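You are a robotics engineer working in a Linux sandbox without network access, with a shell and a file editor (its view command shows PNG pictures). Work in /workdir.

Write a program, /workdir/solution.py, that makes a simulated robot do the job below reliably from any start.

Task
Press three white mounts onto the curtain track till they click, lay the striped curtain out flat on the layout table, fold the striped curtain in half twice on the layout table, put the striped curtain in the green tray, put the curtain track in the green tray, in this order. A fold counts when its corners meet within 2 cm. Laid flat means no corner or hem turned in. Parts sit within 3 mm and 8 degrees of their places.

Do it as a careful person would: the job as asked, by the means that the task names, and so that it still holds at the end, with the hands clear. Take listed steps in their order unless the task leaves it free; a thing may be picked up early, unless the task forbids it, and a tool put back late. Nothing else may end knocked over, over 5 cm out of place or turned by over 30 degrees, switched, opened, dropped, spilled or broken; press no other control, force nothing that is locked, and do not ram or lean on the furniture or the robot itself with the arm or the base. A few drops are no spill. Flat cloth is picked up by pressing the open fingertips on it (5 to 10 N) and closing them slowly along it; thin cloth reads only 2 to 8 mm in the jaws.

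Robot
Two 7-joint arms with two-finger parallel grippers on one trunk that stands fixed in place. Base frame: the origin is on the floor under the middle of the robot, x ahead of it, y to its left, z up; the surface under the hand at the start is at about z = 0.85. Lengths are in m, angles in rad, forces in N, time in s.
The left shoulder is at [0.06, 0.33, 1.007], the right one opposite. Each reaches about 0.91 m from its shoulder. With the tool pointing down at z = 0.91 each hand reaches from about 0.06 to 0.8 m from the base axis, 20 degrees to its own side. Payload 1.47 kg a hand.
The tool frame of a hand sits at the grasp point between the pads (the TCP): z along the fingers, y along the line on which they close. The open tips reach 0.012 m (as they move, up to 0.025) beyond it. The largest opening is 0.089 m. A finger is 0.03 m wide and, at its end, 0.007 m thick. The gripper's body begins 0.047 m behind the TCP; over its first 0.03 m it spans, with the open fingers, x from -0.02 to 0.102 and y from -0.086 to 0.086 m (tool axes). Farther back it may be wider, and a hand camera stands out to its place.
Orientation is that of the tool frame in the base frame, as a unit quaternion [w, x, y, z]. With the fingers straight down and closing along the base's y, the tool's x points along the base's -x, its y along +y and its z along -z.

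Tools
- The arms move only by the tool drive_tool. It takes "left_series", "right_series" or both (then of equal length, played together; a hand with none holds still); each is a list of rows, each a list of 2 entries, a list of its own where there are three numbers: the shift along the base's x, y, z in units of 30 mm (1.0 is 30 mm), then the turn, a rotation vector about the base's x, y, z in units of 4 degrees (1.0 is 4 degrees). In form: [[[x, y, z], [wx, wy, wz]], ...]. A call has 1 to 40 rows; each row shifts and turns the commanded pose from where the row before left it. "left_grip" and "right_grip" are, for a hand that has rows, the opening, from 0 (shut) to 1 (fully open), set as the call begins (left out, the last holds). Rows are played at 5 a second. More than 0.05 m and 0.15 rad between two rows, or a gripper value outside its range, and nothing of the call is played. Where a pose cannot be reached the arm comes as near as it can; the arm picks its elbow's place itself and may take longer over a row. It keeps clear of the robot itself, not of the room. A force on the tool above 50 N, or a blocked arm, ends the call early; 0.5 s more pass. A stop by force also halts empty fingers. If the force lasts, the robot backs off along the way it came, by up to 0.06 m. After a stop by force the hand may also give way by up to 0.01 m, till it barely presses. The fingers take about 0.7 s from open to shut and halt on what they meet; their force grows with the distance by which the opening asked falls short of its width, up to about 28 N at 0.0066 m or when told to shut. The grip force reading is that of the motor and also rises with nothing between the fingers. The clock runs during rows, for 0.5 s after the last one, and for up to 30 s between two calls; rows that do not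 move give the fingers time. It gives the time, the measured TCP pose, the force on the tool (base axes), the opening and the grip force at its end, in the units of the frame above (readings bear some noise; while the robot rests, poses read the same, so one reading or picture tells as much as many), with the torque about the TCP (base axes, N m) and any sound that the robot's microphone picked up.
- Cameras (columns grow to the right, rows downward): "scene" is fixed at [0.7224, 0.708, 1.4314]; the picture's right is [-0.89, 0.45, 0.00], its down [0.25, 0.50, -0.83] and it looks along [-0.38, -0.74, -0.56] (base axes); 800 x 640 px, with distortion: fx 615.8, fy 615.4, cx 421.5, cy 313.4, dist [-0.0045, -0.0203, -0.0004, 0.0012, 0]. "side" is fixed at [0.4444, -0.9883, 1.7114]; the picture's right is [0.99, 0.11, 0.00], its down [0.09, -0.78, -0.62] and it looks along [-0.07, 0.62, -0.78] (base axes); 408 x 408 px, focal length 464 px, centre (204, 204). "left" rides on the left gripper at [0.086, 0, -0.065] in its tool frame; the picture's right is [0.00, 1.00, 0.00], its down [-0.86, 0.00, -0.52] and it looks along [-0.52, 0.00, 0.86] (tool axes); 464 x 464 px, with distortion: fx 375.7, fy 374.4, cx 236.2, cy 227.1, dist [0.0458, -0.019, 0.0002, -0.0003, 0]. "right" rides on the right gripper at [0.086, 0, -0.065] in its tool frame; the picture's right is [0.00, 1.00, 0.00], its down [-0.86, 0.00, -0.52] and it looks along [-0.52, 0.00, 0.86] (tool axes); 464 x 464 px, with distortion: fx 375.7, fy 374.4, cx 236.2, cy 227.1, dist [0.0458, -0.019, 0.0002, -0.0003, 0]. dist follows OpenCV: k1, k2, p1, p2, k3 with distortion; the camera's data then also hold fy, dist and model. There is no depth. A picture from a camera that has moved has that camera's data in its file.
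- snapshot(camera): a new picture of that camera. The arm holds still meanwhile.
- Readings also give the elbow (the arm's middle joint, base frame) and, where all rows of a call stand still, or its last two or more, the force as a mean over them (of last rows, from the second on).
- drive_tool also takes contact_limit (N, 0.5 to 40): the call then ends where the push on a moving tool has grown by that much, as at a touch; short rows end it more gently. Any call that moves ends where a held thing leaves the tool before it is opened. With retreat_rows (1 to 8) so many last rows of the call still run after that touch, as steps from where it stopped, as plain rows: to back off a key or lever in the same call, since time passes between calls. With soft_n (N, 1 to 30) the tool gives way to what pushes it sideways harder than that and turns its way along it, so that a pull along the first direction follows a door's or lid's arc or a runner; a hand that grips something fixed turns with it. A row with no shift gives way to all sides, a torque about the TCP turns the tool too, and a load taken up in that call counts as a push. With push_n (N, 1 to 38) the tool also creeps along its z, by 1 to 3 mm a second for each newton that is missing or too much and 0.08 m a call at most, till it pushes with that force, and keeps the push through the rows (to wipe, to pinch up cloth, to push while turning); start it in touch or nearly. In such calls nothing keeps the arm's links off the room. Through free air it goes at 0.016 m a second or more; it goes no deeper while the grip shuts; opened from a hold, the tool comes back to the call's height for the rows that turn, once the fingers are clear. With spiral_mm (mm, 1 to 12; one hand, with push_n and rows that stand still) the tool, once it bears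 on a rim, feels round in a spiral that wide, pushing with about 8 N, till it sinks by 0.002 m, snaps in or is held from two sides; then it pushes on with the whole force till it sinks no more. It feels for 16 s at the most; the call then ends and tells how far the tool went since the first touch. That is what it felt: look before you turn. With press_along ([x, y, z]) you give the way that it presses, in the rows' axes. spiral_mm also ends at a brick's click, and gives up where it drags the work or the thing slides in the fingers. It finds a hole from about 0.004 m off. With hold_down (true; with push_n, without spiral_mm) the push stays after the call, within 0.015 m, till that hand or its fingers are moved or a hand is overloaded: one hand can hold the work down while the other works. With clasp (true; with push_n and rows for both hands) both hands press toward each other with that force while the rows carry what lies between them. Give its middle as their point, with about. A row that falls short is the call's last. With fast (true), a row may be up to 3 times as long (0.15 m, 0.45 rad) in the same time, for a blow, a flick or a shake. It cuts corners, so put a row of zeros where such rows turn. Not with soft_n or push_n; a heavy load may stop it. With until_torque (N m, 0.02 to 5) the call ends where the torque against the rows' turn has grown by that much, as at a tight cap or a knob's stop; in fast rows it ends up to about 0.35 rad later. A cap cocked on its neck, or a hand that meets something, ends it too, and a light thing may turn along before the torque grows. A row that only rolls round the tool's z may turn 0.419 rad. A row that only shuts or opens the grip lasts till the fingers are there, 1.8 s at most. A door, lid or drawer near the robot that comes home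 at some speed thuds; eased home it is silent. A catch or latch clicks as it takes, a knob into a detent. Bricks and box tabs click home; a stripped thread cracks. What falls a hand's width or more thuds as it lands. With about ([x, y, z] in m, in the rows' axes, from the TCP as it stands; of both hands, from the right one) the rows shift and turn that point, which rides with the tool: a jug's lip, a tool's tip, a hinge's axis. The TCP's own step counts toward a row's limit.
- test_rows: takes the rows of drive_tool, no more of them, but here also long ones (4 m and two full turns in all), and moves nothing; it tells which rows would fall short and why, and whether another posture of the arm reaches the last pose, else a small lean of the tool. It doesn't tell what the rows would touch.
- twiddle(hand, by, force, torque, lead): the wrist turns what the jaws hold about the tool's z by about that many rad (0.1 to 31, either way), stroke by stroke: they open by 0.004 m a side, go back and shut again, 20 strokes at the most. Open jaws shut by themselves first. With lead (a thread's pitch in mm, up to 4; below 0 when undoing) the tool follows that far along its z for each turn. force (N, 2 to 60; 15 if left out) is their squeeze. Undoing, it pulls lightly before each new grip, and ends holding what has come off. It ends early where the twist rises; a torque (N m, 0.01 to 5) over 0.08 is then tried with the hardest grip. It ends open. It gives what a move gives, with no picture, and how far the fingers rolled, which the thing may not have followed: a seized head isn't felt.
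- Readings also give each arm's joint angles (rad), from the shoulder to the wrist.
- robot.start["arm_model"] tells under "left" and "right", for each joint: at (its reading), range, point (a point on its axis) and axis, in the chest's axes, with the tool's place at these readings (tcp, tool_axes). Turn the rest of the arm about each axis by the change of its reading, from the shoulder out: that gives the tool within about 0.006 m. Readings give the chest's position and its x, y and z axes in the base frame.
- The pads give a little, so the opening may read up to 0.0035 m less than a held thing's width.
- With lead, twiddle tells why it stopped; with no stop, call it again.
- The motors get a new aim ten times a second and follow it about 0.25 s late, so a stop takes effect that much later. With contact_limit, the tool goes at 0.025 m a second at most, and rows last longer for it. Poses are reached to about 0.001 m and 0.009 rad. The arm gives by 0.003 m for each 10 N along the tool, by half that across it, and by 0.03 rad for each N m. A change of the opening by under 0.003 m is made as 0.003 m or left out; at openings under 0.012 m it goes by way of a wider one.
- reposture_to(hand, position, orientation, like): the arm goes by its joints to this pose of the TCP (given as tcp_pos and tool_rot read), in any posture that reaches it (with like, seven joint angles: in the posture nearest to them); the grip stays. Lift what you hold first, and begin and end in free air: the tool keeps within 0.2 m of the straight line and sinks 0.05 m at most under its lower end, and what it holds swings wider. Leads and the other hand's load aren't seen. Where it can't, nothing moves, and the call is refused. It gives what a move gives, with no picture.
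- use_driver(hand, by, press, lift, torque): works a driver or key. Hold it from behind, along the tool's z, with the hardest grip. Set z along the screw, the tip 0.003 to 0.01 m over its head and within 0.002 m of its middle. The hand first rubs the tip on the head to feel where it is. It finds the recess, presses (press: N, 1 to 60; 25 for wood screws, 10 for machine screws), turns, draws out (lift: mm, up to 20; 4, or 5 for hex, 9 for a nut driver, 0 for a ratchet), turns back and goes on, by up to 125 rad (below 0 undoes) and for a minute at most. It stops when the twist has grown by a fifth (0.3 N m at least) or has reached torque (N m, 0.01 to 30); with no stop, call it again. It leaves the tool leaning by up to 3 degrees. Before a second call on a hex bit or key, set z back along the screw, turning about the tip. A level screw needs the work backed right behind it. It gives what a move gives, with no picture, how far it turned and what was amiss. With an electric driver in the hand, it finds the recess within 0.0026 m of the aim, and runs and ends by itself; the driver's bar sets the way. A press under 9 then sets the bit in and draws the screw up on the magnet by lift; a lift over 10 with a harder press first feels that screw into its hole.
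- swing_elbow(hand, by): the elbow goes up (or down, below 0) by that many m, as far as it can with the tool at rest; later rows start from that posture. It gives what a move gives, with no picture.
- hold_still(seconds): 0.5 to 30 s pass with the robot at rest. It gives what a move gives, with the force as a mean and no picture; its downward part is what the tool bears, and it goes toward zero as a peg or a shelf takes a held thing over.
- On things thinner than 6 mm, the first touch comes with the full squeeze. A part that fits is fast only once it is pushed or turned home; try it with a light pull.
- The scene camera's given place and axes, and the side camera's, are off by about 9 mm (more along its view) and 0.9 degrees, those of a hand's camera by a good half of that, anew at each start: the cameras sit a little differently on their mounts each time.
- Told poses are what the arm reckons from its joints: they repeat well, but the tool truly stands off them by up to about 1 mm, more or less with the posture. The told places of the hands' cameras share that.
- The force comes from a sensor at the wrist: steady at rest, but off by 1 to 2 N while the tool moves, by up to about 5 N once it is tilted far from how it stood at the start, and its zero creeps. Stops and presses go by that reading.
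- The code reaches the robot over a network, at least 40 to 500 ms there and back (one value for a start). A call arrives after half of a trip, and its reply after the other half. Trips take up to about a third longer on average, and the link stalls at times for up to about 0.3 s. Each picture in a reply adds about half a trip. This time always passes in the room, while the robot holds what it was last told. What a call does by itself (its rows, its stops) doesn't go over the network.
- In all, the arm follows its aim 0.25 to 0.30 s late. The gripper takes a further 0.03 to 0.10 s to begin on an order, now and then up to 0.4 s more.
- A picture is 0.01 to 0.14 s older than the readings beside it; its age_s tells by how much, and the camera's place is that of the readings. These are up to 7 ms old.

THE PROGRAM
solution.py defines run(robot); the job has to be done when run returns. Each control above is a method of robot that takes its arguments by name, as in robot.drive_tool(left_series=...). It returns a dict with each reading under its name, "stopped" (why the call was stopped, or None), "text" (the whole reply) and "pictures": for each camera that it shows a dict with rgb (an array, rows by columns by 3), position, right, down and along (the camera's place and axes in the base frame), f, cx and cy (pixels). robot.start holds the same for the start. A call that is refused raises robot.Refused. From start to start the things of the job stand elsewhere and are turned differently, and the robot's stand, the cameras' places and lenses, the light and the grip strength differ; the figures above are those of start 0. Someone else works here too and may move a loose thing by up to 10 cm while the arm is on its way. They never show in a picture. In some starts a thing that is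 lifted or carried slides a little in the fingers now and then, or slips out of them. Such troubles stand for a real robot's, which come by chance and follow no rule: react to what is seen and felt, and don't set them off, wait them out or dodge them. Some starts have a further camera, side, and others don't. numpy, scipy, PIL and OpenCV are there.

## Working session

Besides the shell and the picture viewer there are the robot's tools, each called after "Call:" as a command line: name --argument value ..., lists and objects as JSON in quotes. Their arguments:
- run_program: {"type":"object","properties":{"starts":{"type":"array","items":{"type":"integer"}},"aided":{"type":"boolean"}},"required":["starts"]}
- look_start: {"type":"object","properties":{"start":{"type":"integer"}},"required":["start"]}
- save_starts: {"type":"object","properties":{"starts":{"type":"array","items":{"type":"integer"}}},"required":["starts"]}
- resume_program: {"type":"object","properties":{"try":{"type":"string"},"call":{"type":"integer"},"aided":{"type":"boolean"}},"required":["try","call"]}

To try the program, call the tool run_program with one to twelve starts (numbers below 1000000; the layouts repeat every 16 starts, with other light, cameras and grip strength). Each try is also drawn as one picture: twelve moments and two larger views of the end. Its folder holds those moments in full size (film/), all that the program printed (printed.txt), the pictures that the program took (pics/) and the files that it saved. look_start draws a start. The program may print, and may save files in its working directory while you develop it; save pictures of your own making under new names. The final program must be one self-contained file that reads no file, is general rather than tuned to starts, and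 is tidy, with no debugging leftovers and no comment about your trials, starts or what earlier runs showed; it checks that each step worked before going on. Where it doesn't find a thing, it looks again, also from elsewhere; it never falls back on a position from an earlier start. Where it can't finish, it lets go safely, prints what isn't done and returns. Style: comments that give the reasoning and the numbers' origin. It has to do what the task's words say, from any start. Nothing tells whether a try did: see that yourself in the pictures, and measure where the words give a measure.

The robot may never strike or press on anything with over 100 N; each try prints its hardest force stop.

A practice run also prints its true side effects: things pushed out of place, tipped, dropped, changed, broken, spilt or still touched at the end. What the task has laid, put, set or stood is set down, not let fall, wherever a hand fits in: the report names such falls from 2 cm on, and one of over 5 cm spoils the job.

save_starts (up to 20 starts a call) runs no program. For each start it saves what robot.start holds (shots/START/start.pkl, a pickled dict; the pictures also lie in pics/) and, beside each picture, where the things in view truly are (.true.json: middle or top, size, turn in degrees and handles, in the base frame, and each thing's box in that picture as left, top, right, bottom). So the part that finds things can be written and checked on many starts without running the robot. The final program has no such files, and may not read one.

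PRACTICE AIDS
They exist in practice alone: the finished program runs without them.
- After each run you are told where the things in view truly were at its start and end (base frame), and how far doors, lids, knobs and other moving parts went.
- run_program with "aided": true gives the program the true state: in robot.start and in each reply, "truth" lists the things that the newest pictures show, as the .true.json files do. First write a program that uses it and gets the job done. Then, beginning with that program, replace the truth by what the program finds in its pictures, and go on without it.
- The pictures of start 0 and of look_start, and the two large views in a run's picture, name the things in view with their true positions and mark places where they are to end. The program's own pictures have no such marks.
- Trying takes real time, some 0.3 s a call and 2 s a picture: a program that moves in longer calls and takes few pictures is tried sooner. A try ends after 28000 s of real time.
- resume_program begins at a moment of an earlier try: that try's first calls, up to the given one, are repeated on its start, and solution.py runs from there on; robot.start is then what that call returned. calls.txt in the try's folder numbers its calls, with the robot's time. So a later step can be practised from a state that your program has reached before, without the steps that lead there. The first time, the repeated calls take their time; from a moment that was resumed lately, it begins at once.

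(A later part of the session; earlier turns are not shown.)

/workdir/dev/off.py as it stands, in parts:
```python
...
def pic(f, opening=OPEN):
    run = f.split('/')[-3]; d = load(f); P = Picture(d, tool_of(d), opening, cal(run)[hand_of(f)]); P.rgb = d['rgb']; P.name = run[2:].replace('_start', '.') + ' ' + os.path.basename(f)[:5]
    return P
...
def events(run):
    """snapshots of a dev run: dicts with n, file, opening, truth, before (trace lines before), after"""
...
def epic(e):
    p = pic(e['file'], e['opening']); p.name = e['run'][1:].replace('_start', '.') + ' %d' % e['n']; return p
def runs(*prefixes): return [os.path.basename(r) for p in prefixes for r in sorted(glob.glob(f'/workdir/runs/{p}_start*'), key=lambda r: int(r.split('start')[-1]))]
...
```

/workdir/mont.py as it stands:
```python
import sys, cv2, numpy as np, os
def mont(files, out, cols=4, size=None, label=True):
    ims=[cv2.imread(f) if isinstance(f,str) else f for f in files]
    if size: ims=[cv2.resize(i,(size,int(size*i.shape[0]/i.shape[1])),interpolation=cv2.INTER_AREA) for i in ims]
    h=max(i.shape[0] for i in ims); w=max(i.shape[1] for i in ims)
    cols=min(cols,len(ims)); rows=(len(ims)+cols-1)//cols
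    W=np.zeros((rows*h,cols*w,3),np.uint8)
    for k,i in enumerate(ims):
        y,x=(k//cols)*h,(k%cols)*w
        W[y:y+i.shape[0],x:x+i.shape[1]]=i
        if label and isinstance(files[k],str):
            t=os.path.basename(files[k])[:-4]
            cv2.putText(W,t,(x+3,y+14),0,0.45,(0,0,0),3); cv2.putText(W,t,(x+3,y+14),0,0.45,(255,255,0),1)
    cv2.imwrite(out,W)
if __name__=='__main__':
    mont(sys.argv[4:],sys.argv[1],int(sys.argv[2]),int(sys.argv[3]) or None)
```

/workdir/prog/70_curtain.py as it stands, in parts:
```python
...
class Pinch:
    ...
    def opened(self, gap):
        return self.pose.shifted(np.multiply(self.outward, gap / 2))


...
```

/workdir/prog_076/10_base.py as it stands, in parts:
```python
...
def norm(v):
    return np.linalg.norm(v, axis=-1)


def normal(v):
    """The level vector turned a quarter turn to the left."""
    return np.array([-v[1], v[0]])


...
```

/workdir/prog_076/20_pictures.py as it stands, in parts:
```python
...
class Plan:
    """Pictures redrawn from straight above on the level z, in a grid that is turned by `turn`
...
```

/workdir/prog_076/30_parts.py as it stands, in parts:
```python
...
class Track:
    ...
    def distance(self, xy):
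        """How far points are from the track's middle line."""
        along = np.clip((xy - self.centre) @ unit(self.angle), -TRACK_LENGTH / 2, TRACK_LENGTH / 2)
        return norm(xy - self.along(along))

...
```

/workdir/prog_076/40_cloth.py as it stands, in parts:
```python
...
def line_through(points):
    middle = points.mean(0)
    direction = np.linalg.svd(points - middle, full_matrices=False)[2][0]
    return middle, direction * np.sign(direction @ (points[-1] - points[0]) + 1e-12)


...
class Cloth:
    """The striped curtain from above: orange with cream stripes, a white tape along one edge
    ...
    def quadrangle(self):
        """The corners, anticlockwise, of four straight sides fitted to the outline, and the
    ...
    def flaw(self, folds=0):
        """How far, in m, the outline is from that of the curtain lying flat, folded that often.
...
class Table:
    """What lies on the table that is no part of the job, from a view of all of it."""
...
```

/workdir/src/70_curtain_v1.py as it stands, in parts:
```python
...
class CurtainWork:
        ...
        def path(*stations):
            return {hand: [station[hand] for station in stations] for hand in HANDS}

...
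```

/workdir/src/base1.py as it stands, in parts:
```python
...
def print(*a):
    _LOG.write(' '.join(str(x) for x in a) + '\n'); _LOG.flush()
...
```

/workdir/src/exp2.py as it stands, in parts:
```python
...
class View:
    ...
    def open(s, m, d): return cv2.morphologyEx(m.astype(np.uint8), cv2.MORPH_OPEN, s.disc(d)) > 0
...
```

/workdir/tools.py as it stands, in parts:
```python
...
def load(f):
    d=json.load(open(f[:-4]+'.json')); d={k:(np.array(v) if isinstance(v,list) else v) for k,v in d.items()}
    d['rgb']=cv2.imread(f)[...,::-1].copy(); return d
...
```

```bash
cd /workdir/dev; cat fa.py; python3 fa.py 076 080 2>&1 | tail -60; ls ../runs | tail -30; cat var27.py 2>/dev/null | head -50
```

```text
# every F2 pinch: finger places against the true edges, and what came of it
import sys, re, ast, glob, numpy as np
np.set_printoptions(legacy='1.25')
I = lambda v: ' '.join('%3d' % round(x) for x in v)
rows = []
for run in sys.argv[1:]:
  for f in sorted(glob.glob(f'/workdir/runs/{run}_start*/log.txt')):
    on = False; rec = []; cur = {}; box = None
    for l in open(f):
        if l.startswith('< cloth'): box = np.array(ast.literal_eval(l[l.index('[['):l.index(']]') + 2])) * 1000
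        if l.startswith('> fold '): on = True; rec.append(dict(first=None, hang=None, tab=None, open=None, shut=None, box=box))
        elif l.startswith('> look'): on = False
        if l.startswith('   T curtain'): c = np.array(ast.literal_eval(l[l.index('[['):l.index(']]') + 2])) * 1000
        if not on: continue
        r = rec[-1]
        if l.startswith('['):
            cur = {h: (np.array(ast.literal_eval(p)) * 1000, round(float(w) * 1000, 1)) for h, p, w in re.findall(r'\| ([lr]) (\[[^\]]*\]) F\[[^\]]*\] w([\d.]+)', l)}; line = l
            if 'push_n' in l and r['open'] is None and len(cur) == 2: r['open'] = dict(cur); r['first'] = c
            if r['open'] and r['shut'] is None and 'push_n' not in l and len(cur) == 2: r['shut'] = dict(cur)
        if l.startswith('   T curtain'):
            if c[:, 2].max() < 850 and c[:, 2].min() < 835: r['hang'] = c, dict(cur)
            r['last'] = c
    n = 0
    for r in rec:
        c0 = r['first']
        if c0 is None or r['shut'] is None or np.linalg.norm(c0[0] - c0[1]) > 60 or np.linalg.norm(c0[0] - c0[3]) < 200: continue
        n += 1
        o = [1, 0, 3, 2] if c0[0, 1] > 0 else [3, 2, 1, 0]
        (p, w), (pf, wf) = r['open']['r'], r['open']['l']
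        s, m = p[1] + w / 2, p[1] - w / 2
        box = r['box']; far = box[np.argsort(box[:, 0])[2:]]; fl, fr = far[:, 1].max(), far[:, 1].min(); nr = box[np.argsort(box[:, 0])[:2]]
        line = f"{f.split('/')[-2].replace('_start', '.'):7s} n{n} S {I(c0[o[:2], 1] - s)} M {I(m - c0[o[2:], 1])} o{w:3.0f} in{p[0] - c0[o, 0].mean():3.0f} far {I([fl - pf[1] - wf / 2, pf[1] - wf / 2 - fr])} w {r['shut']['r'][1]:4.1f} {r['shut']['l'][1]:4.1f}"
        if r['hang'] and 'r' in r['hang'][1]:
            ch, hh = r['hang']; e = r['last']
            line += ' hang ' + I(hh['r'][0][2] - 25 - ch[o, 2]) + ' lat ' + I(ch[o, 1] - ch[o, 1].mean()) + ' max %d' % max(np.linalg.norm(a - b) for a in e for b in e)
        rows.append((c0[o[0], 1] - s, line))
for _, l in sorted(rows): print(l)
080.46  n1 S 126 133 M 131 135 o 70 in 16 far 134 134 w 25.2 26.0 hang 144 160 162 148 lat   0   2   6  -7 max 20
080.63  n2 S 127 130 M 135 133 o 42 in 16 far 133 132 w 27.6 26.4
080.63  n1 S 127 132 M 133 134 o 70 in 16 far 134 132 w 27.2 26.0
080.58  n1 S 128 131 M 133 133 o 69 in 16 far 133 133 w 26.4 27.9 hang 143 159 162 148 lat  -7   4   4  -2 max 21
080.36  n1 S 128 136 M 130 133 o 70 in 15 far 132 134 w 25.3 26.4 hang 147 176 146 148 lat  -5  13  -3  -4 max 34
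080.62  n1 S 130 134 M 136 137 o 63 in 15 far 137 137 w 23.9 26.0 hang 139 156 160 144 lat  -6   3   6  -3 max 20
080.45  n1 S 132 133 M 139 138 o 62 in 15 far 137 137 w 24.8 24.8 hang 140 144 146 144 lat  -6   2   6   0 max 10
080.56  n1 S 133 134 M 136 137 o 62 in 16 far 137 137 w 23.8 25.0 hang 134 152 152 143 lat  -6   6   4  -3 max 15
080.66  n1 S 133 134 M 137 137 o 62 in 16 far 137 137 w 24.4 24.7 hang 135 166 141 138 lat  -7  17  -7  -4 max 39
080.65  n2 S 134 136 M 140 140 o 34 in 13 far 132 132 w 18.7 19.5
080.40  n1 S 135 140 M 139 139 o 57 in 16 far 142 139 w 19.5 19.2 hang 136 155 157 141 lat -12  -4  16   0 max 34
080.65  n4 S 136 137 M 142 136 o 38 in 10 far 132 132 w 18.7 19.5
080.65  n3 S 136 137 M 143 140 o 35 in 11 far 133 131 w 19.5 19.1
080.65  n1 S 136 138 M 144 141 o 54 in 16 far 140 141 w 19.5 19.5
080.61  n1 S 137 136 M 141 140 o 56 in 16 far 141 141 w 19.5 21.1 hang 140 153 157 142 lat  -5   3   6  -5 max 21
080.49  n2 S 137 139 M 142 138 o 41 in 15 far 139 140 w 20.0 18.4 hang 151 158 159 153 lat  -4   1   5  -1 max 10
080.49  n1 S 138 139 M 141 138 o 55 in 17 far 141 140 w 19.6 18.4
076.49  n1 S 140 141 M 143 142 o 50 in 12 far 144 144 w  4.0  3.6 hang 145 153 155 150 lat  -6  -2   2   4 max 12
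076.40  n2 S 140 152 M 126 127 o 50 in 10 far 139 142 w  3.2  4.5 hang 150 168 138 134 lat   6  14  -8 -12 max 51
076.65  n1 S 140 145 M 139 140 o 50 in 10 far 141 135 w  2.7  2.7 hang 148 164 138 140 lat   0  14  -5  -9 max 38
076.56  n1 S 140 147 M 140 142 o 46 in 10 far 139 136 w  3.1  2.7 hang 146 154 153 150 lat   0  -3   4   0 max 14
076.62  n2 S 140 146 M 128 131 o 46 in 13 far 137 138 w  2.7  4.0 hang 149 153 134 136 lat   3   4  -1  -7 max 30
076.40  n1 S 140 147 M 138 141 o 50 in 10 far 143 143 w  2.5  2.5
076.61  n1 S 140 142 M 141 143 o 50 in 11 far 139 139 w  4.0  4.7 hang 151 153 155 153 lat   3  -1   0  -3 max 8
076.62  n1 S 140 146 M 141 146 o 46 in 12 far 139 137 w  2.3  4.0
076.66  n1 S 141 137 M 144 142 o 46 in  6 far 144 144 w  4.4  3.1 hang 149 146 155 150 lat  -8  12  -5   1 max 25
076.45  n1 S 141 145 M 145 144 o 46 in 11 far 143 144 w  4.0  4.4 hang 150 157 160 152 lat  -1   3   1  -2 max 10
076.63  n3 S 141 148 M 134 132 o 46 in  9 far 135 126 w  3.2  3.2 hang 147 154 152 139 lat  -5  -7  14  -1 max 21
076.63  n2 S 142 150 M 123 126 o 46 in 12 far 138 133 w  2.9  6.1
076.46  n4 S 142 147 M 132 131 o 46 in 10 far 138 136 w  3.2  8.0
076.46  n5 S 143 148 M 131 130 o 46 in 10 far 138 137 w  3.2  7.6
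076.63  n1 S 143 151 M 137 142 o 46 in 11 far 139 136 w  2.5  4.4
076.46  n1 S 143 146 M 141 141 o 46 in 11 far 145 144 w  2.0  2.8
076.36  n1 S 143 147 M 141 141 o 46 in 10 far 143 142 w  2.5  3.6
076.46  n3 S 143 148 M 132 130 o 47 in  9 far 138 137 w  7.6  7.6
076.36  n2 S 143 149 M 124 124 o 46 in  9 far 135 131 w  3.2  7.6
076.46  n2 S 143 148 M 134 133 o 46 in  9 far 140 136 w  2.8  7.6
076.36  n3 S 144 154 M 130 130 o 46 in  3 far 129 122 w  3.2  8.4
075_start64
075_start65
075_start66
076_start36
076_start40
076_start45
076_start46
076_start49
076_start56
076_start58
076_start61
076_start62
076_start63
076_start65
076_start66
077_start65
078_start65
079_start65
080_start36
080_start40
080_start45
080_start46
080_start49
080_start56
080_start58
080_start61
080_start62
080_start63
080_start65
080_start66
exec(open('/workdir/dev/common.py').read())
def well_folded(self, cloth, folds):
    if folds == 2: log('> checked', folds); close(self, cloth, 1.07)
    gaps(f'F{folds}')
    return cloth.flaw(folds) < 0.05
CurtainWork.well_folded = well_folded
_trace(CurtainWork, 'smooth')
_smooth = CurtainWork.smooth
def smooth(self, cloth):
    global TOP
    c = cs(); TOP = max(np.argsort(c[:, 0])[:2], key=lambda i: c[i, 1]); _smooth(self, cloth)
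CurtainWork.smooth = smooth
def top_corner(): return cs()[TOP, :2]
STARTS = [56, 58, 61, 62, 63, 65, 66, 36, 40, 45, 46, 49]
def run(robot):
    global BETA, SMOOTH, STATIC, NEAR_OPEN, FAR_OPEN, LIMIT
    K = STARTS.index(START)
    arms = Arms(robot); arms.calibrate(); work = TrackWork(arms); LIMIT = 130
    try:
        curtain = CurtainWork(arms, quick_clear(arms, work)); print('t%d;' % PROXY.clock, end=' '); LIMIT = 300
        d = dict(curtain.table.__dict__); d['plan'] = dict(d['plan'].__dict__)
        import pickle; pickle.dump((arms.errors, d), open('state.pkl', 'wb'))
        BETA, SMOOTH = 0.1, ((0.028, 0.01), (0.04, 0.022))[K % 2]
        STATIC, NEAR_OPEN = ((0.141, 0.046), (0.144, 0.046), (0.141, 0.05))[K % 3]
        FAR_OPEN = (0.058, 0.047)[K // 6]
        v = (SMOOTH[0], STATIC, NEAR_OPEN, FAR_OPEN); print(*v, end=' '); log('VAR', *v)
        cloth = curtain.fold_twice(); print('t%d' % PROXY.clock, end='; ')
        curtain.tow(cloth, curtain.tray()); gaps('tray'); print('t%d' % PROXY.clock)
    except GiveUp as t: print('Not done', t)
    except Late: return print('late')
```

```bash
cd /workdir; ls runs/080_start58 runs/080_start58/pics | head -40; tail -40 runs/080_start58/printed.txt; cat runs/076_start58/printed.txt | head; python3 - <<'E'
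import json
print(json.load(open('/workdir/start0/pics/000_scene.true.json')) if __import__('os').path.exists('/workdir/start0/pics/000_scene.true.json') else 'none')
E
ls shots | head -30
```

```text
runs/080_start58:
calls.txt
film
film.png
log.txt
pics
printed.txt
solution.py
state.pkl

runs/080_start58/pics:
000_left.json
000_left.png
000_right.json
000_right.png
000_scene.json
000_scene.png
000_side.json
000_side.png
001_left.json
001_left.png
002_right.json
002_right.png
004_left.json
004_left.png
005_right.json
005_right.png
011_left.json
011_left.png
012_right.json
012_right.png
015_left.json
015_left.png
016_right.json
016_right.png
018_left.json
018_left.png
019_right.json
019_right.png
022_right.json
t81; 0.133 0.027 0.014 -0.2 dluF1 [4, 5] ; F2 21 [[-11,-14],[-9,-11],[0,4]]; t224; tray 18 [[-3,-14],[-5,-8],[1,4]]; t249
t79; 0.04 0.144 0.046 0.058 ddddddddddddddNot done it does not lie flat
none
0
1
10
11
12
13
14
15
2
3
4
5
6
7
8
9
```

```bash
cd /workdir/dev; cat pk.py off.py; python3 pk.py 080
```

```text
# pk.py run... : close views of the packet after F2 and in the tray
from off import *
ims = []; W = int(os.environ.get('W', 350))
for run in runs(*sys.argv[1:]):
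    ev = events(run); sel = [e for e in ev if e['stage'] == 'checked' and e['curtain'] is not None and np.ptp(e['curtain'][:, :2], axis=0).max() < 0.08]
    for e in sel[:1]:
        p = epic(e); pl = Plan([p], TABLE + 0.004, 0.003, p.position[:2], 0.3); c = pl.xy[largest(pl.closed(orange(pl), 0.03))]; c = (c.min(0) + c.max(0)) / 2
        pl = Plan([p], TABLE + 0.005, 0.25 / W, c, 0.125); im = plan_rgb(pl, [p], TABLE + 0.005)
        for q, col in zip(e['curtain'], [(255, 0, 0), (0, 255, 0), (255, 0, 255), (255, 255, 0)]): cv2.circle(im, px(pl, q[:2]), 2, col, -1)
        ims.append(tag(flip(im), p.name))
mont(ims, '/workdir/view/m.png', 1400 // W)
# offline helpers: load saved pictures as Picture objects
import sys, glob, os, json, re, pickle, time, ast
sys.path.insert(0, '/workdir')
for _f in sorted(glob.glob('/workdir/prog/*.py')): exec(compile(open(_f).read(), _f, 'exec'))
def log(*a):
    if os.environ.get('V'): print(*a)
from tools import load, tag, highs
from mont import mont
def tool_of(d):
    r, dn, al = (np.array(d[k], float) for k in ('right', 'down', 'along'))
    x = -0.857 * dn - 0.515 * al; z = -0.515 * dn + 0.857 * al
    p = d['position'] - 0.086 * x + 0.065 * z
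    n = math.hypot(z[0], z[1]); lean = z[:2] / max(n, 1e-9) * math.atan2(n, -z[2])
    F = Pose(p, 0, lean).axes().T @ np.array([x, r, z]).T
    return Pose(p, -math.atan2(F[1, 0], F[0, 0]), lean)
def hand_of(f): return 'right' if 'right' in os.path.basename(f) else 'left'
def handpics(run): return [f for f in sorted(glob.glob(f'/workdir/runs/{run}/pics/*.png')) if re.search('left|right', os.path.basename(f))]
_cal = {}
def cal(run):
    p = f'/workdir/runs/{run}/cal.pkl'
    if not os.path.exists(p):
        shots = [(hand_of(f), Picture(load(f), tool_of(load(f)), OPEN)) for f in (handpics(run)[:8] if run < '007' else handpics(run)[2:10])]
        pickle.dump(camera_errors(shots), open(p, 'wb'))
    return pickle.load(open(p, 'rb'))
def pic(f, opening=OPEN):
    run = f.split('/')[-3]; d = load(f); P = Picture(d, tool_of(d), opening, cal(run)[hand_of(f)]); P.rgb = d['rgb']; P.name = run[2:].replace('_start', '.') + ' ' + os.path.basename(f)[:5]
    return P
def plan_rgb(plan, pics, z):
    out = np.zeros(plan.seen.shape + (3,), np.uint8); best = np.full(plan.seen.shape, np.inf)
    for p in pics:
        uv = p.pixel(at_height(plan.xy, z)).astype(np.float32); off = norm(plan.xy - p.position[:2])
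        use = (cv2.remap(p.clear(), uv[..., 0], uv[..., 1], cv2.INTER_NEAREST) > 0) & (off < best); best[use] = off[use]
        out[use] = cv2.remap(p.rgb[..., ::-1].copy(), uv[..., 0], uv[..., 1], cv2.INTER_CUBIC)[use]
    return out
def px(plan, xy): return tuple(int(v) for v in np.round(plan.index(xy)[::-1]))
def flip(im): return np.ascontiguousarray(im[::-1, ::-1])
def truth(n):
    T = {}
    for f in glob.glob(f'/workdir/shots/{n % 16}/pics/*.true.json'):
        d = json.load(open(f)); d = d if isinstance(d, list) else d.get('things', d)
        for t in d: T[(t['name'], str(t.get('centre', t.get('top'))))] = t
    return list(T.values())

def events(run):
    """snapshots of a dev run: dicts with n, file, opening, truth, before (trace lines before), after"""
    files = [f for f in handpics(run) if not os.path.basename(f).startswith('000')]; out = []; w = {'l': OPEN, 'r': OPEN}; stage = []; cur = None
    for l in open(f'/workdir/runs/{run}/log.txt'):
        m = re.match(r'\[(\d+) (\w+)', l)
        if m:
            cur = None
            for h in ('left', 'right'):
                g = re.search(h + r"_grip': ([\d.]+)", l)
                if g: w[h[0]] = float(g.group(1)) * OPEN
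            for h, v in re.findall(r'\| ([lr]) \[[^\]]*\] F\[[^\]]*\] w([\d.]+)', l): w[h] = float(v)
            if m.group(2) == 'snaps' and 'scene' not in l:
                f = files[len(out)]; cur = dict(n=int(m.group(1)), file=f, opening=w[hand_of(f)[0]], after=[], stage=stage[-1] if stage else '', run=run, mounts=[], track=None, curtain=None); out.append(cur)
        elif l.startswith('   J'): pass
        elif l.startswith('   T curtain'):
            if cur: cur['curtain'] = np.array(ast.literal_eval(l[l.index('[['):l.index(']]') + 2]))
        elif l.startswith('   T'):
            for name, c, y, t in re.findall(r'(track|mount) (\[[^\]]*\]) y(\S+) t(\d+)', l) if cur else []:
                v = (np.array(ast.literal_eval(c)), math.radians(float(y)), int(t))
                if name == 'track': cur['track'] = v
                else: cur['mounts'].append(v)
        else:
            if l.startswith('>') and not l.startswith('> find'): stage.append(l.split()[1])
            if cur: cur['after'].append(l.strip())
    return out
def epic(e):
    p = pic(e['file'], e['opening']); p.name = e['run'][1:].replace('_start', '.') + ' %d' % e['n']; return p
def runs(*prefixes): return [os.path.basename(r) for p in prefixes for r in sorted(glob.glob(f'/workdir/runs/{p}_start*'), key=lambda r: int(r.split('start')[-1]))]
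def nums(l): return np.array([float(x) for x in re.findall(r'-?\d+\.\d*(?:e-?\d+)?', l)])
```

View /workdir/view/m.png

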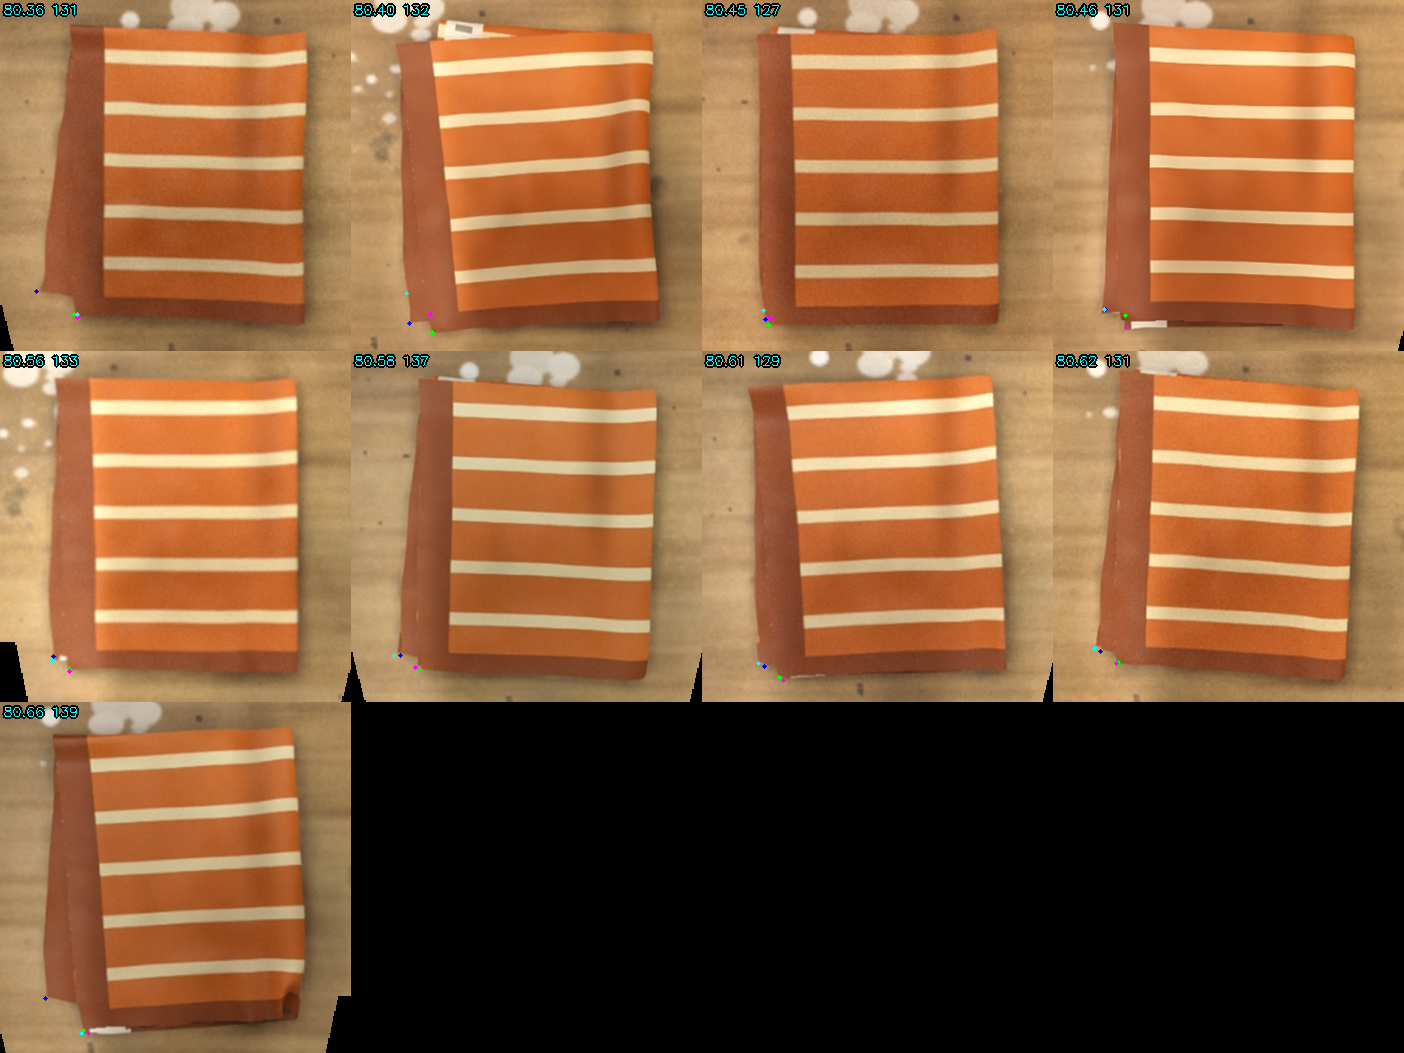

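```bash
cd /workdir/dev; cat > pk2.py <<'E'
from off import *
import pickle
data = []
for run in runs('060','061','062','063','064','065','066','067','068','069','070','071','072','073','074','075','076','080'):
    try: ev = events(run)
    except Exception as x: continue
    sel = [e for e in ev if e['stage'] == 'checked' and e['curtain'] is not None and np.ptp(e['curtain'][:, :2], axis=0).max() < 0.08]
    for e in sel[:1]:
        try: p = epic(e)
        except Exception as x: print(run, x); continue
        data.append((p.name, e['file'], e['opening'], e['curtain'], e['n']))
pickle.dump(data, open('pk2.pkl', 'wb')); print(len(data), [d[0] for d in data])
E
time python3 pk2.py
```

```text
85 ['60.13 206', '60.14 215', '60.22 243', '60.26 220', '63.7 202', '63.14 203', '63.16 329', '63.22 231', '64.3 428', '64.7 407', '64.13 388', '64.14 388', '64.17 377', '64.18 366', '64.20 375', '64.22 393', '64.24 354', '64.25 338', '65.3 222', '65.13 211', '65.14 211', '65.16 201', '65.17 214', '65.18 208', '65.20 258', '65.22 227', '65.24 206', '65.26 199', '66.7 230', '66.14 245', '66.17 209', '66.18 193', '66.20 208', '66.22 277', '66.24 215', '66.25 199', '66.26 226', '67.32 128', '67.33 125', '67.34 147', '67.36 122', '67.38 125', '67.40 124', '67.41 118', '67.42 128', '67.43 141', '69.44 209', '69.45 265', '69.46 200', '69.47 218', '69.48 249', '69.49 203', '69.50 202', '69.51 279', '69.52 203', '69.54 292', '69.55 242', '74.56 149', '74.58 126', '74.59 137', '74.60 128', '74.61 119', '74.62 122', '74.63 127', '74.64 126', '74.65 134', '74.66 146', '76.40 161', '76.45 143', '76.49 130', '76.56 130', '76.61 125', '76.62 164', '76.63 168', '76.65 129', '76.66 147', '80.36 131', '80.40 132', '80.45 127', '80.46 131', '80.56 133', '80.58 137', '80.61 129', '80.62 131', '80.66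 139']
real	0m45.080s
user	0m49.677s
sys	0m3.931s
```

```bash
cd /workdir/dev; cat > pk3.py <<'E'
from off import *
import pickle
data = pickle.load(open('pk2.pkl', 'rb')); rows = []
for name, f, opening, c, n in data:
    run = f.split('/')[-3]
    try:
        errors, d = pickle.load(open(f'/workdir/runs/{run}/state.pkl', 'rb'))
        table = Table.__new__(Table); table.__dict__.update(d); table.plan = Plan.__new__(Plan); table.plan.__dict__.update(d['plan'])
    except Exception: continue
    p = pic(f, opening)
    cloth = Cloth([p], p.position[:2], table); plan = cloth.plan
    if not cloth.found: continue
    box = cloth.quadrangle()[0]
    cream = plan.opened((plan.pale > 0.5) & cloth.body & (plan.distance(cloth.tape) > 0.002), 0.003)
    count, labels = cv2.connectedComponents(cream.astype(np.uint8))
    stripes = [plan.xy[labels == k] for k in range(1, count)]
    stripes = [s for s in stripes if norm(np.ptp(s, axis=0)) > 0.1]
    if not stripes: print(name, 'no stripes'); continue
    s = min(stripes, key=lambda s: s[:, 0].mean())
    m, d = line_through(s); d = d * np.sign(d[1]); nn = normal(d)
    t = (s - m) @ d; e = m + t.max() * d
    u, v = (cloth.outline - e) @ d, (cloth.outline - e) @ nn
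    sel = (u > -0.02) & (v > -0.02)
    gap = max(norm(a - b) for a in c for b in c)
    cu, cv = (c[:, :2] - e) @ d, (c[:, :2] - e) @ nn
    rows.append((gap, name, len(stripes), u[sel].max(), v[sel].max(), np.ptp(t), -u[v > -0.02].min(), cloth.tape.sum(), cloth.flaw(2), cu, cv, abs(d[0])))
for r in sorted(rows, key=lambda r: r[0]):
    print('%3.0f %-10s n%d u %3.0f v %3.0f L %3.0f W %3.0f tape %4d flaw %3.0f' % (1000 * r[0], r[1], r[2], *[1000 * x for x in r[3:7]], r[7], 1000 * r[8]), (1000 * r[9]).round().astype(int), (1000 * r[10]).round().astype(int), '%.2f' % r[11])
E
time python3 pk3.py
```

```text
63.16 329 no stripes
63.22 231 no stripes
64.13 388 no stripes
64.17 377 no stripes
64.20 375 no stripes
65.14 211 no stripes
65.20 258 no stripes
65.26 199 no stripes
66.26 226 no stripes
67.32 128 no stripes
67.42 128 no stripes
69.44 209 no stripes
69.45 265 no stripes
69.46 200 no stripes
69.48 249 no stripes
69.51 279 no stripes
69.52 203 no stripes
69.55 242 no stripes
74.59 137 no stripes
74.61 119 no stripes
74.64 126 no stripes
76.61 125 no stripes
80.58 137 no stripes
 11 76.45 143  n2 u  26 v 153 L 101 W 151 tape    0 flaw   4 [19 15 12 22] [149 151 153 149] 0.02
 11 80.45 127  n2 u  25 v 153 L 101 W 149 tape    0 flaw   6 [19 17 16 21] [148 151 147 141] 0.01
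 12 76.49 130  n2 u  29 v 154 L 105 W 147 tape    0 flaw   6 [23 17 15 24] [149 152 157 149] 0.01
 14 63.7 202   n2 u  25 v 124 L 109 W 148 tape    0 flaw   6 [13 13  9 17] [124 112 124 116] 0.05
 15 76.56 130  n2 u  25 v 151 L 110 W 148 tape    0 flaw   6 [18 14 10 20] [150 145 153 145] 0.11
 16 67.36 122  n1 u  29 v 187 L 141 W 145 tape    0 flaw   8 [26 14 22 26] [181 186 183 178] 0.05
 16 80.56 133  n1 u  31 v 188 L 119 W 149 tape    0 flaw  11 [27 16 16 28] [179 188 190 182] 0.00
 18 65.22 227  n1 u  30 v 187 L 116 W 146 tape    0 flaw   7 [25 13 24 26] [180 186 184 174] 0.03
 18 67.38 125  n1 u  27 v 188 L 105 W 146 tape    0 flaw   6 [24 12 23 26] [179 187 189 177] 0.05
 19 67.40 124  n2 u  32 v 150 L 141 W 145 tape    0 flaw   7 [28 15 28 30] [143 147 145 140] 0.04
 19 69.47 218  n3 u  34 v 113 L 142 W 145 tape    0 flaw   9 [29 14 24 30] [110 112 112 107] 0.07
 19 69.50 202  n2 u  30 v 150 L 101 W 144 tape    0 flaw   7 [26 14 23 31] [144 150 143 144] 0.07
 19 65.16 201  n1 u  56 v 192 L 119 W 120 tape    0 flaw  11 [52 37 44 55] [177 183 192 182] 0.05
 19 74.65 134  n1 u  28 v 188 L 142 W 147 tape    0 flaw   6 [26 12 23 28] [180 187 185 177] 0.06
 20 74.56 149  n1 u  28 v 188 L 112 W 148 tape    0 flaw   8 [26 11 21 28] [182 187 185 179] 0.06
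 20 74.60 128  n1 u  30 v 188 L 140 W 146 tape    0 flaw   8 [27 13 21 30] [182 188 185 178] 0.05
 21 74.66 146  n1 u  30 v 188 L 103 W 147 tape    0 flaw   8 [25 11 21 31] [182 187 184 180] 0.05
 21 80.46 131  n1 u  29 v 197 L 106 W 153 tape    0 flaw  12 [26 11 10 27] [184 188 196 184] 0.03
 21 74.62 122  n2 u  30 v 151 L 102 W 146 tape    0 flaw   8 [26 11 22 29] [144 150 149 143] 0.06
 21 80.62 131  n2 u  32 v 151 L 103 W 149 tape    0 flaw  11 [28 15 16 32] [143 150 151 141] 0.07
 21 66.18 193  n1 u  29 v 189 L 105 W 149 tape    0 flaw   9 [26 11  7 14] [182 189 191 187] 0.05
 21 74.58 126  n1 u  67 v 187 L 108 W 111 tape    0 flaw   9 [63 49 59 67] [176 184 181 174] 1.00
 22 80.61 129  n1 u  32 v 191 L 105 W 148 tape    0 flaw  11 [27 16 13 31] [181 189 191 178] 0.05
 22 67.43 141  n1 u  25 v 192 L 101 W 155 tape    0 flaw   9 [18  7 15 24] [182 190 180 179] 0.05
 22 76.63 168  n2 u  25 v 152 L 144 W 154 tape    0 flaw  10 [20 15  1 16] [150 148 148 133] 0.02
 23 69.49 203  n2 u  29 v 150 L 101 W 150 tape    0 flaw  11 [26  9 20 30] [144 151 134 141] 0.04
 23 63.14 203  n3 u  29 v  91 L 144 W 151 tape    0 flaw   8 [19 17 -1 21] [91 75 89 84] 1.00
 24 74.63 127  n2 u  31 v 153 L 141 W 148 tape    0 flaw  11 [29 14 12 27] [143 143 158 148] 0.04
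 25 66.25 199  n2 u  34 v 148 L 118 W 150 tape    0 flaw  12 [33 13 10 19] [140 153 131 141] 0.02
 26 76.66 147  n2 u  26 v 152 L 111 W 148 tape    0 flaw   4 [15 18 14 23] [128 149 153 147] 0.01
 28 67.33 125  n2 u  30 v 149 L 105 W 153 tape    0 flaw  14 [26 11 17 26] [143 148 133 124] 0.04
 29 65.18 208  n1 u  31 v 189 L 109 W 147 tape    0 flaw  12 [27 10 28 32] [182 189 176 171] 0.06
 29 66.7 230   n3 u  32 v 115 L 103 W 147 tape    0 flaw   7 [25 16 10 29] [109 111 117  95] 0.02
 29 69.54 292  n1 u  37 v 189 L 132 W 135 tape 5345 flaw  19 [48 50 41 29] [169 169 184 189] 0.04
 29 65.24 206  n2 u   2 v  61 L 140 W 175 tape    0 flaw   8 [-171 -147 -166 -170] [-141 -149 -145 -133] 1.00
 31 65.13 211  n2 u  29 v 166 L 104 W 150 tape    0 flaw  12 [27  8  3 16] [147 151 166 156] 0.00
 31 76.62 164  n3 u  24 v 129 L 113 W 152 tape    0 flaw  14 [19 18 -7 -5] [114 114 131 127] 0.08
 31 66.14 245  n2 u  28 v 166 L 143 W 150 tape    0 flaw  12 [25 18 -2  0] [152 147 167 156] 0.00
 34 80.36 131  n1 u  42 v 188 L 100 W 149 tape    0 flaw  21 [45 17 15 15] [171 186 188 186] 0.03
 34 80.40 132  n3 u  35 v 114 L 114 W 148 tape    0 flaw  14 [33 17 18 34] [106 113 100  84] 0.07
 39 76.65 129  n2 u  29 v 163 L 105 W 152 tape    0 flaw  15 [26 14 -4  0] [141 151 165 160] 0.13
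 40 64.18 366  n1 u   4 v  18 L 146 W 173 tape  436 flaw  21 [-176 -160 -168 -186] [-183 -185 -165 -155] 0.99
 40 80.66 139  n2 u  44 v 154 L 110 W 146 tape    0 flaw  24 [44 19 15 20] [127 152 154 154] 0.06
 40 64.7 407   n1 u  37 v 151 L 102 W 148 tape  598 flaw  19 [25 11 21 38] [145 148 136 119] 0.11
 40 67.34 147  n1 u  27 v 201 L 100 W 155 tape    0 flaw  13 [ 24  14 -11 -13] [182 188 202 196] 0.09
 42 66.17 209  n2 u  30 v 164 L 105 W 157 tape    0 flaw  14 [ 25  13 -11  -6] [146 150 166 152] 0.05
 42 65.17 214  n1 u   3 v  27 L 147 W 174 tape  289 flaw  18 [-174 -158 -159 -177] [-163 -185 -178 -147] 1.00
 43 67.41 118  n2 u  31 v 148 L 111 W 151 tape    0 flaw   9 [30 16 12 31] [146 149 108 129] 0.03
 47 64.14 388  n2 u   5 v  19 L 145 W 174 tape    0 flaw  18 [-186 -157 -180 -189] [-170 -189 -148 -162] 0.99
 48 66.24 215  n2 u  30 v 171 L 110 W 155 tape  334 flaw  23 [ 23  10 -16 -11] [145 143 173 158] 0.07
 49 64.24 354  n2 u  45 v 150 L 104 W 147 tape  546 flaw  23 [44 15 40 46] [128 149 117 111] 0.15
 51 76.40 161  n3 u  32 v 137 L 143 W 156 tape  459 flaw  26 [32 18 -9  0] [107 111 137 129] 0.09
 57 65.3 222   n2 u  49 v 166 L 120 W 146 tape  169 flaw  33 [52  1 13 21] [128 152 166 155] 0.07
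 66 66.22 277  n2 u  30 v 170 L 102 W 165 tape  515 flaw  32 [ 27   9 -30 -22] [145 151 177 171] 0.09
 72 66.20 208  n1 u  27 v 201 L 141 W 168 tape  444 flaw  27 [ 24  11 -39  -6] [187 190 223 203] 0.05
 74 64.25 338  n1 u   3 v  21 L 125 W 183 tape  950 flaw  31 [-195 -164 -190 -204] [-166 -185 -142 -123] 0.98
 79 64.3 428   n1 u  42 v 187 L 102 W 159 tape 1210 flaw  47 [31 11 37 43] [179 187 118 115] 0.17
 83 64.22 393  n1 u  65 v 186 L 106 W 148 tape 2186 flaw  41 [31 11 53 66] [183 185 133 123] 0.08
real	0m39.199s
user	0m34.602s
sys	0m2.325s
```

```bash
cd /workdir/dev; python3 - <<'E'
s = open('pk3.py').read()
s = s.replace("cream = plan.opened((plan.pale > 0.5) & cloth.body & (plan.distance(cloth.tape) > 0.002), 0.003)", "cream = plan.opened((plan.red < 0.12) & (plan.light > -0.2) & (plan.distance(~cloth.body) > 0.012) & (plan.distance(cloth.tape) > 0.002), 0.003)")
s = s.replace("rows.append((gap,", "k = np.argmin(box @ (1, -1)); notch = norm(cloth.outline - box[k]).min()\n    if abs(d[0]) > 0.5 or cv.mean() < 0: continue\n    rows.append((gap,").replace("cu, cv, abs(d[0])))", "cu, cv, notch * 1000, cloth.quadrangle()[1] * 1000))").replace("'%.2f' % r[11]", "'notch %.0f rag %.0f' % r[11:]")
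open('pk3.py', 'w').write(s)
E
time python3 pk3.py
```

```text
  8 76.61 125  n5 u  25 v  44 L 133 W 147 tape    0 flaw   5 [18 18 14 19] [41 39 45 40] notch 5 rag 3
 11 76.45 143  n5 u  27 v  40 L 132 W 147 tape    0 flaw   4 [23 19 16 26] [36 38 40 36] notch 3 rag 2
 11 80.45 127  n5 u  26 v  39 L 133 W 148 tape    0 flaw   6 [20 18 17 22] [34 37 33 27] notch 5 rag 4
 12 76.49 130  n5 u  30 v  41 L 131 W 146 tape    0 flaw   6 [24 18 16 25] [36 39 44 36] notch 6 rag 4
 14 63.7 202   n5 u  25 v  50 L 130 W 145 tape    0 flaw   6 [17 17 13 20] [50 38 50 43] notch 4 rag 4
 15 76.56 130  n5 u  23 v  40 L 133 W 148 tape    0 flaw   6 [18 13  9 19] [39 33 42 34] notch 3 rag 4
 16 67.36 122  n5 u  36 v  39 L 124 W 138 tape    0 flaw   8 [33 21 29 33] [32 38 35 29] notch 7 rag 5
 16 80.56 133  n5 u  32 v  38 L 133 W 148 tape    0 flaw  11 [28 17 17 29] [28 37 39 31] notch 8 rag 6
 17 67.32 128  n5 u  36 v  40 L 125 W 139 tape    0 flaw   5 [34 19 27 36] [36 38 39 32] notch 4 rag 3
 18 65.22 227  n5 u  35 v  39 L 125 W 139 tape    0 flaw   7 [29 18 28 30] [32 38 36 26] notch 6 rag 5
 18 67.38 125  n5 u  34 v  39 L 124 W 139 tape    0 flaw   6 [31 18 29 33] [30 39 40 28] notch 4 rag 4
 19 69.48 249  n5 u  35 v  40 L 117 W 133 tape 5401 flaw   8 [32 43 40 31] [30 26 27 39] notch 2 rag 3
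 19 67.40 124  n5 u  35 v  39 L 124 W 139 tape    0 flaw   7 [30 17 30 33] [33 37 35 30] notch 6 rag 4
 19 69.47 218  n5 u  37 v  40 L 128 W 142 tape    0 flaw   9 [31 16 26 32] [37 39 39 34] notch 6 rag 5
 19 69.44 209  n5 u  36 v  40 L 128 W 142 tape    0 flaw   8 [33 16 23 34] [32 38 40 31] notch 7 rag 6
 19 69.50 202  n5 u  35 v  39 L 123 W 139 tape    0 flaw   7 [31 19 28 36] [32 39 31 32] notch 6 rag 5
 19 65.16 201  n5 u  37 v  45 L 124 W 139 tape    0 flaw  11 [33 18 25 36] [30 36 46 35] notch 6 rag 8
 19 74.65 134  n5 u  34 v  39 L 125 W 139 tape    0 flaw   6 [32 18 29 35] [31 38 36 28] notch 6 rag 4
 20 74.59 137  n5 u  37 v  40 L 126 W 140 tape    0 flaw   9 [32 18 27 35] [30 37 37 29] notch 8 rag 6
 20 74.56 149  n5 u  34 v  39 L 127 W 141 tape    0 flaw   8 [32 17 27 34] [33 38 35 30] notch 6 rag 5
 20 74.60 128  n5 u  36 v  39 L 126 W 140 tape    0 flaw   8 [33 18 27 36] [33 39 36 29] notch 7 rag 5
 21 74.66 146  n5 u  37 v  39 L 124 W 138 tape    0 flaw   8 [33 20 29 39] [32 37 35 30] notch 7 rag 5
 21 80.46 131  n5 u  34 v  45 L 132 W 148 tape    0 flaw  12 [31 16 15 32] [32 36 45 32] notch 6 rag 6
 21 74.62 122  n5 u  35 v  39 L 126 W 140 tape    0 flaw   8 [31 16 27 34] [32 38 38 31] notch 7 rag 6
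 21 80.62 131  n5 u  34 v  39 L 132 W 147 tape    0 flaw  11 [30 17 18 34] [30 37 38 28] notch 9 rag 7
 21 69.45 265  n5 u  39 v  40 L 127 W 143 tape    0 flaw  13 [36 21 26 40] [28 38 40 30] notch 9 rag 8
 21 66.18 193  n5 u  36 v  39 L 128 W 142 tape    0 flaw   9 [34 18 14 21] [32 38 40 36] notch 7 rag 6
 21 80.58 137  n5 u  36 v  40 L 130 W 145 tape    0 flaw  13 [33 19 22 37] [28 38 37 28] notch 11 rag 8
 21 69.51 279  n5 u  34 v  40 L 120 W 135 tape 5491 flaw   7 [26 39 41 31] [39 23 26 37] notch 2 rag 4
 22 80.61 129  n5 u  34 v  40 L 130 W 145 tape    0 flaw  11 [29 18 15 33] [30 39 41 28] notch 10 rag 7
 22 67.43 141  n5 u  36 v  40 L 131 W 145 tape    0 flaw   9 [29 18 26 34] [30 38 28 26] notch 7 rag 6
 22 76.63 168  n5 u  24 v  41 L 136 W 152 tape    0 flaw  10 [21 16  2 18] [39 37 37 22] notch 2 rag 4
 23 69.46 200  n5 u  38 v  49 L 125 W 139 tape    0 flaw   9 [28 16 24 32] [29 36 49 41] notch 4 rag 6
 23 69.49 203  n5 u  37 v  38 L 129 W 143 tape    0 flaw  11 [34 17 28 38] [31 37 21 28] notch 8 rag 6
 24 74.63 127  n5 u  33 v  44 L 130 W 146 tape    0 flaw  11 [31 16 14 29] [33 34 49 38] notch 4 rag 5
 25 69.55 242  n5 u  34 v  40 L 125 W 139 tape    0 flaw   9 [30 16 27 35] [27 35 36 28] notch 8 rag 6
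 25 66.25 199  n5 u  38 v  36 L 130 W 146 tape    0 flaw  12 [37 18 14 23] [28 41 19 29] notch 9 rag 8
 26 76.66 147  n5 u  24 v  41 L 132 W 147 tape    0 flaw   4 [16 19 15 24] [16 37 41 35] notch 3 rag 3
 28 67.42 128  n5 u  32 v  46 L 131 W 145 tape    0 flaw   9 [32 18  9 31] [35 38 47 30] notch 6 rag 6
 28 67.33 125  n5 u  35 v  39 L 127 W 141 tape    0 flaw  14 [31 17 23 32] [33 37 22 14] notch 6 rag 9
 29 65.18 208  n5 u  40 v  39 L 119 W 132 tape    0 flaw  12 [36 19 37 40] [31 38 25 20] notch 7 rag 8
 29 66.7 230   n5 u  33 v  42 L 128 W 145 tape    0 flaw   7 [27 18 11 31] [36 38 44 23] notch 6 rag 4
 29 69.54 292  n5 u  34 v  40 L 107 W 121 tape 5345 flaw  19 [53 55 45 34] [20 20 34 40] notch 0 rag 7
 29 69.52 203  n5 u  36 v  39 L 126 W 142 tape    0 flaw  11 [33 19 30 38] [31 39 24 18] notch 9 rag 7
 31 65.13 211  n5 u  37 v  53 L 126 W 141 tape    0 flaw  12 [37 18 14 26] [34 38 53 43] notch 11 rag 8
 31 76.62 164  n5 u  23 v  54 L 137 W 152 tape    0 flaw  14 [19 18 -7 -5] [39 39 56 52] notch 9 rag 9
 31 66.14 245  n5 u  28 v  57 L 135 W 151 tape    0 flaw  12 [24 17 -4 -1] [44 39 58 47] notch 7 rag 8
 34 80.36 131  n5 u  44 v  40 L 130 W 147 tape    0 flaw  21 [47 19 17 17] [23 38 40 38] notch 11 rag 11
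 34 80.40 132  n5 u  35 v  39 L 133 W 147 tape    0 flaw  14 [34 18 19 35] [31 38 25  9] notch 7 rag 10
 37 63.22 231  n4 u  27 v  62 L 138 W 155 tape    0 flaw  14 [ 19  16 -11  22] [60 37 62 52] notch 5 rag 10
 39 76.65 129  n5 u  31 v  51 L 136 W 150 tape    0 flaw  15 [29 17 -1  2] [28 38 53 47] notch 14 rag 10
 40 80.66 139  n5 u  44 v  42 L 129 W 145 tape    0 flaw  24 [45 19 15 20] [15 39 42 41] notch 20 rag 16
 40 64.7 407   n5 u  43 v  40 L 128 W 142 tape  598 flaw  19 [32 18 28 44] [33 36 25  6] notch 9 rag 8
 40 67.34 147  n5 u  31 v  50 L 136 W 150 tape    0 flaw  13 [30 19 -5 -7] [30 36 51 45] notch 12 rag 9
 42 66.17 209  n5 u  34 v  53 L 137 W 153 tape    0 flaw  14 [30 18 -6 -1] [34 38 54 41] notch 9 rag 9
 42 66.26 226  n5 u  33 v  51 L 133 W 149 tape    0 flaw  15 [32 18 -5  1] [32 38 52 45] notch 12 rag 10
 43 67.41 118  n5 u  33 v  37 L 130 W 144 tape    0 flaw   9 [33 19 14 33] [35 38 -3 18] notch 4 rag 5
 48 66.24 215  n5 u  35 v  59 L 136 W 150 tape  334 flaw  23 [ 28  14 -12  -7] [34 32 61 46] notch 20 rag 16
 49 64.24 354  n5 u  48 v  39 L 119 W 133 tape  546 flaw  23 [46 17 42 48] [17 38  7  1] notch 16 rag 16
 49 64.17 377  n5 u  47 v  49 L 136 W 151 tape    0 flaw  32 [46 19  1 19] [30 41 51 36] notch 10 rag 9
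 51 76.40 161  n5 u  33 v  62 L 139 W 156 tape  459 flaw  26 [32 18 -9  0] [32 36 63 54] notch 23 rag 18
 57 65.3 222   n4 u  55 v  93 L 124 W 139 tape  169 flaw  33 [58  6 17 26] [56 79 93 82] notch 27 rag 22
 66 66.22 277  n5 u  35 v  63 L 142 W 158 tape  515 flaw  32 [ 34  16 -23 -14] [33 39 66 60] notch 25 rag 21
 72 66.20 208  n5 u  32 v  50 L 143 W 163 tape  444 flaw  27 [ 29  16 -33  -1] [36 39 72 52] notch 19 rag 18
 73 63.16 329  n5 u  48 v  42 L 121 W 136 tape  462 flaw  28 [ 21  18 -20  51] [41 38 22  8] notch 24 rag 19
 83 64.22 393  n5 u  60 v  38 L 108 W 125 tape 2186 flaw  41 [39 19 61 74] [ 35  36 -15 -25] notch 36 rag 27
real	0m35.551s
user	0m35.048s
sys	0m1.737s
```

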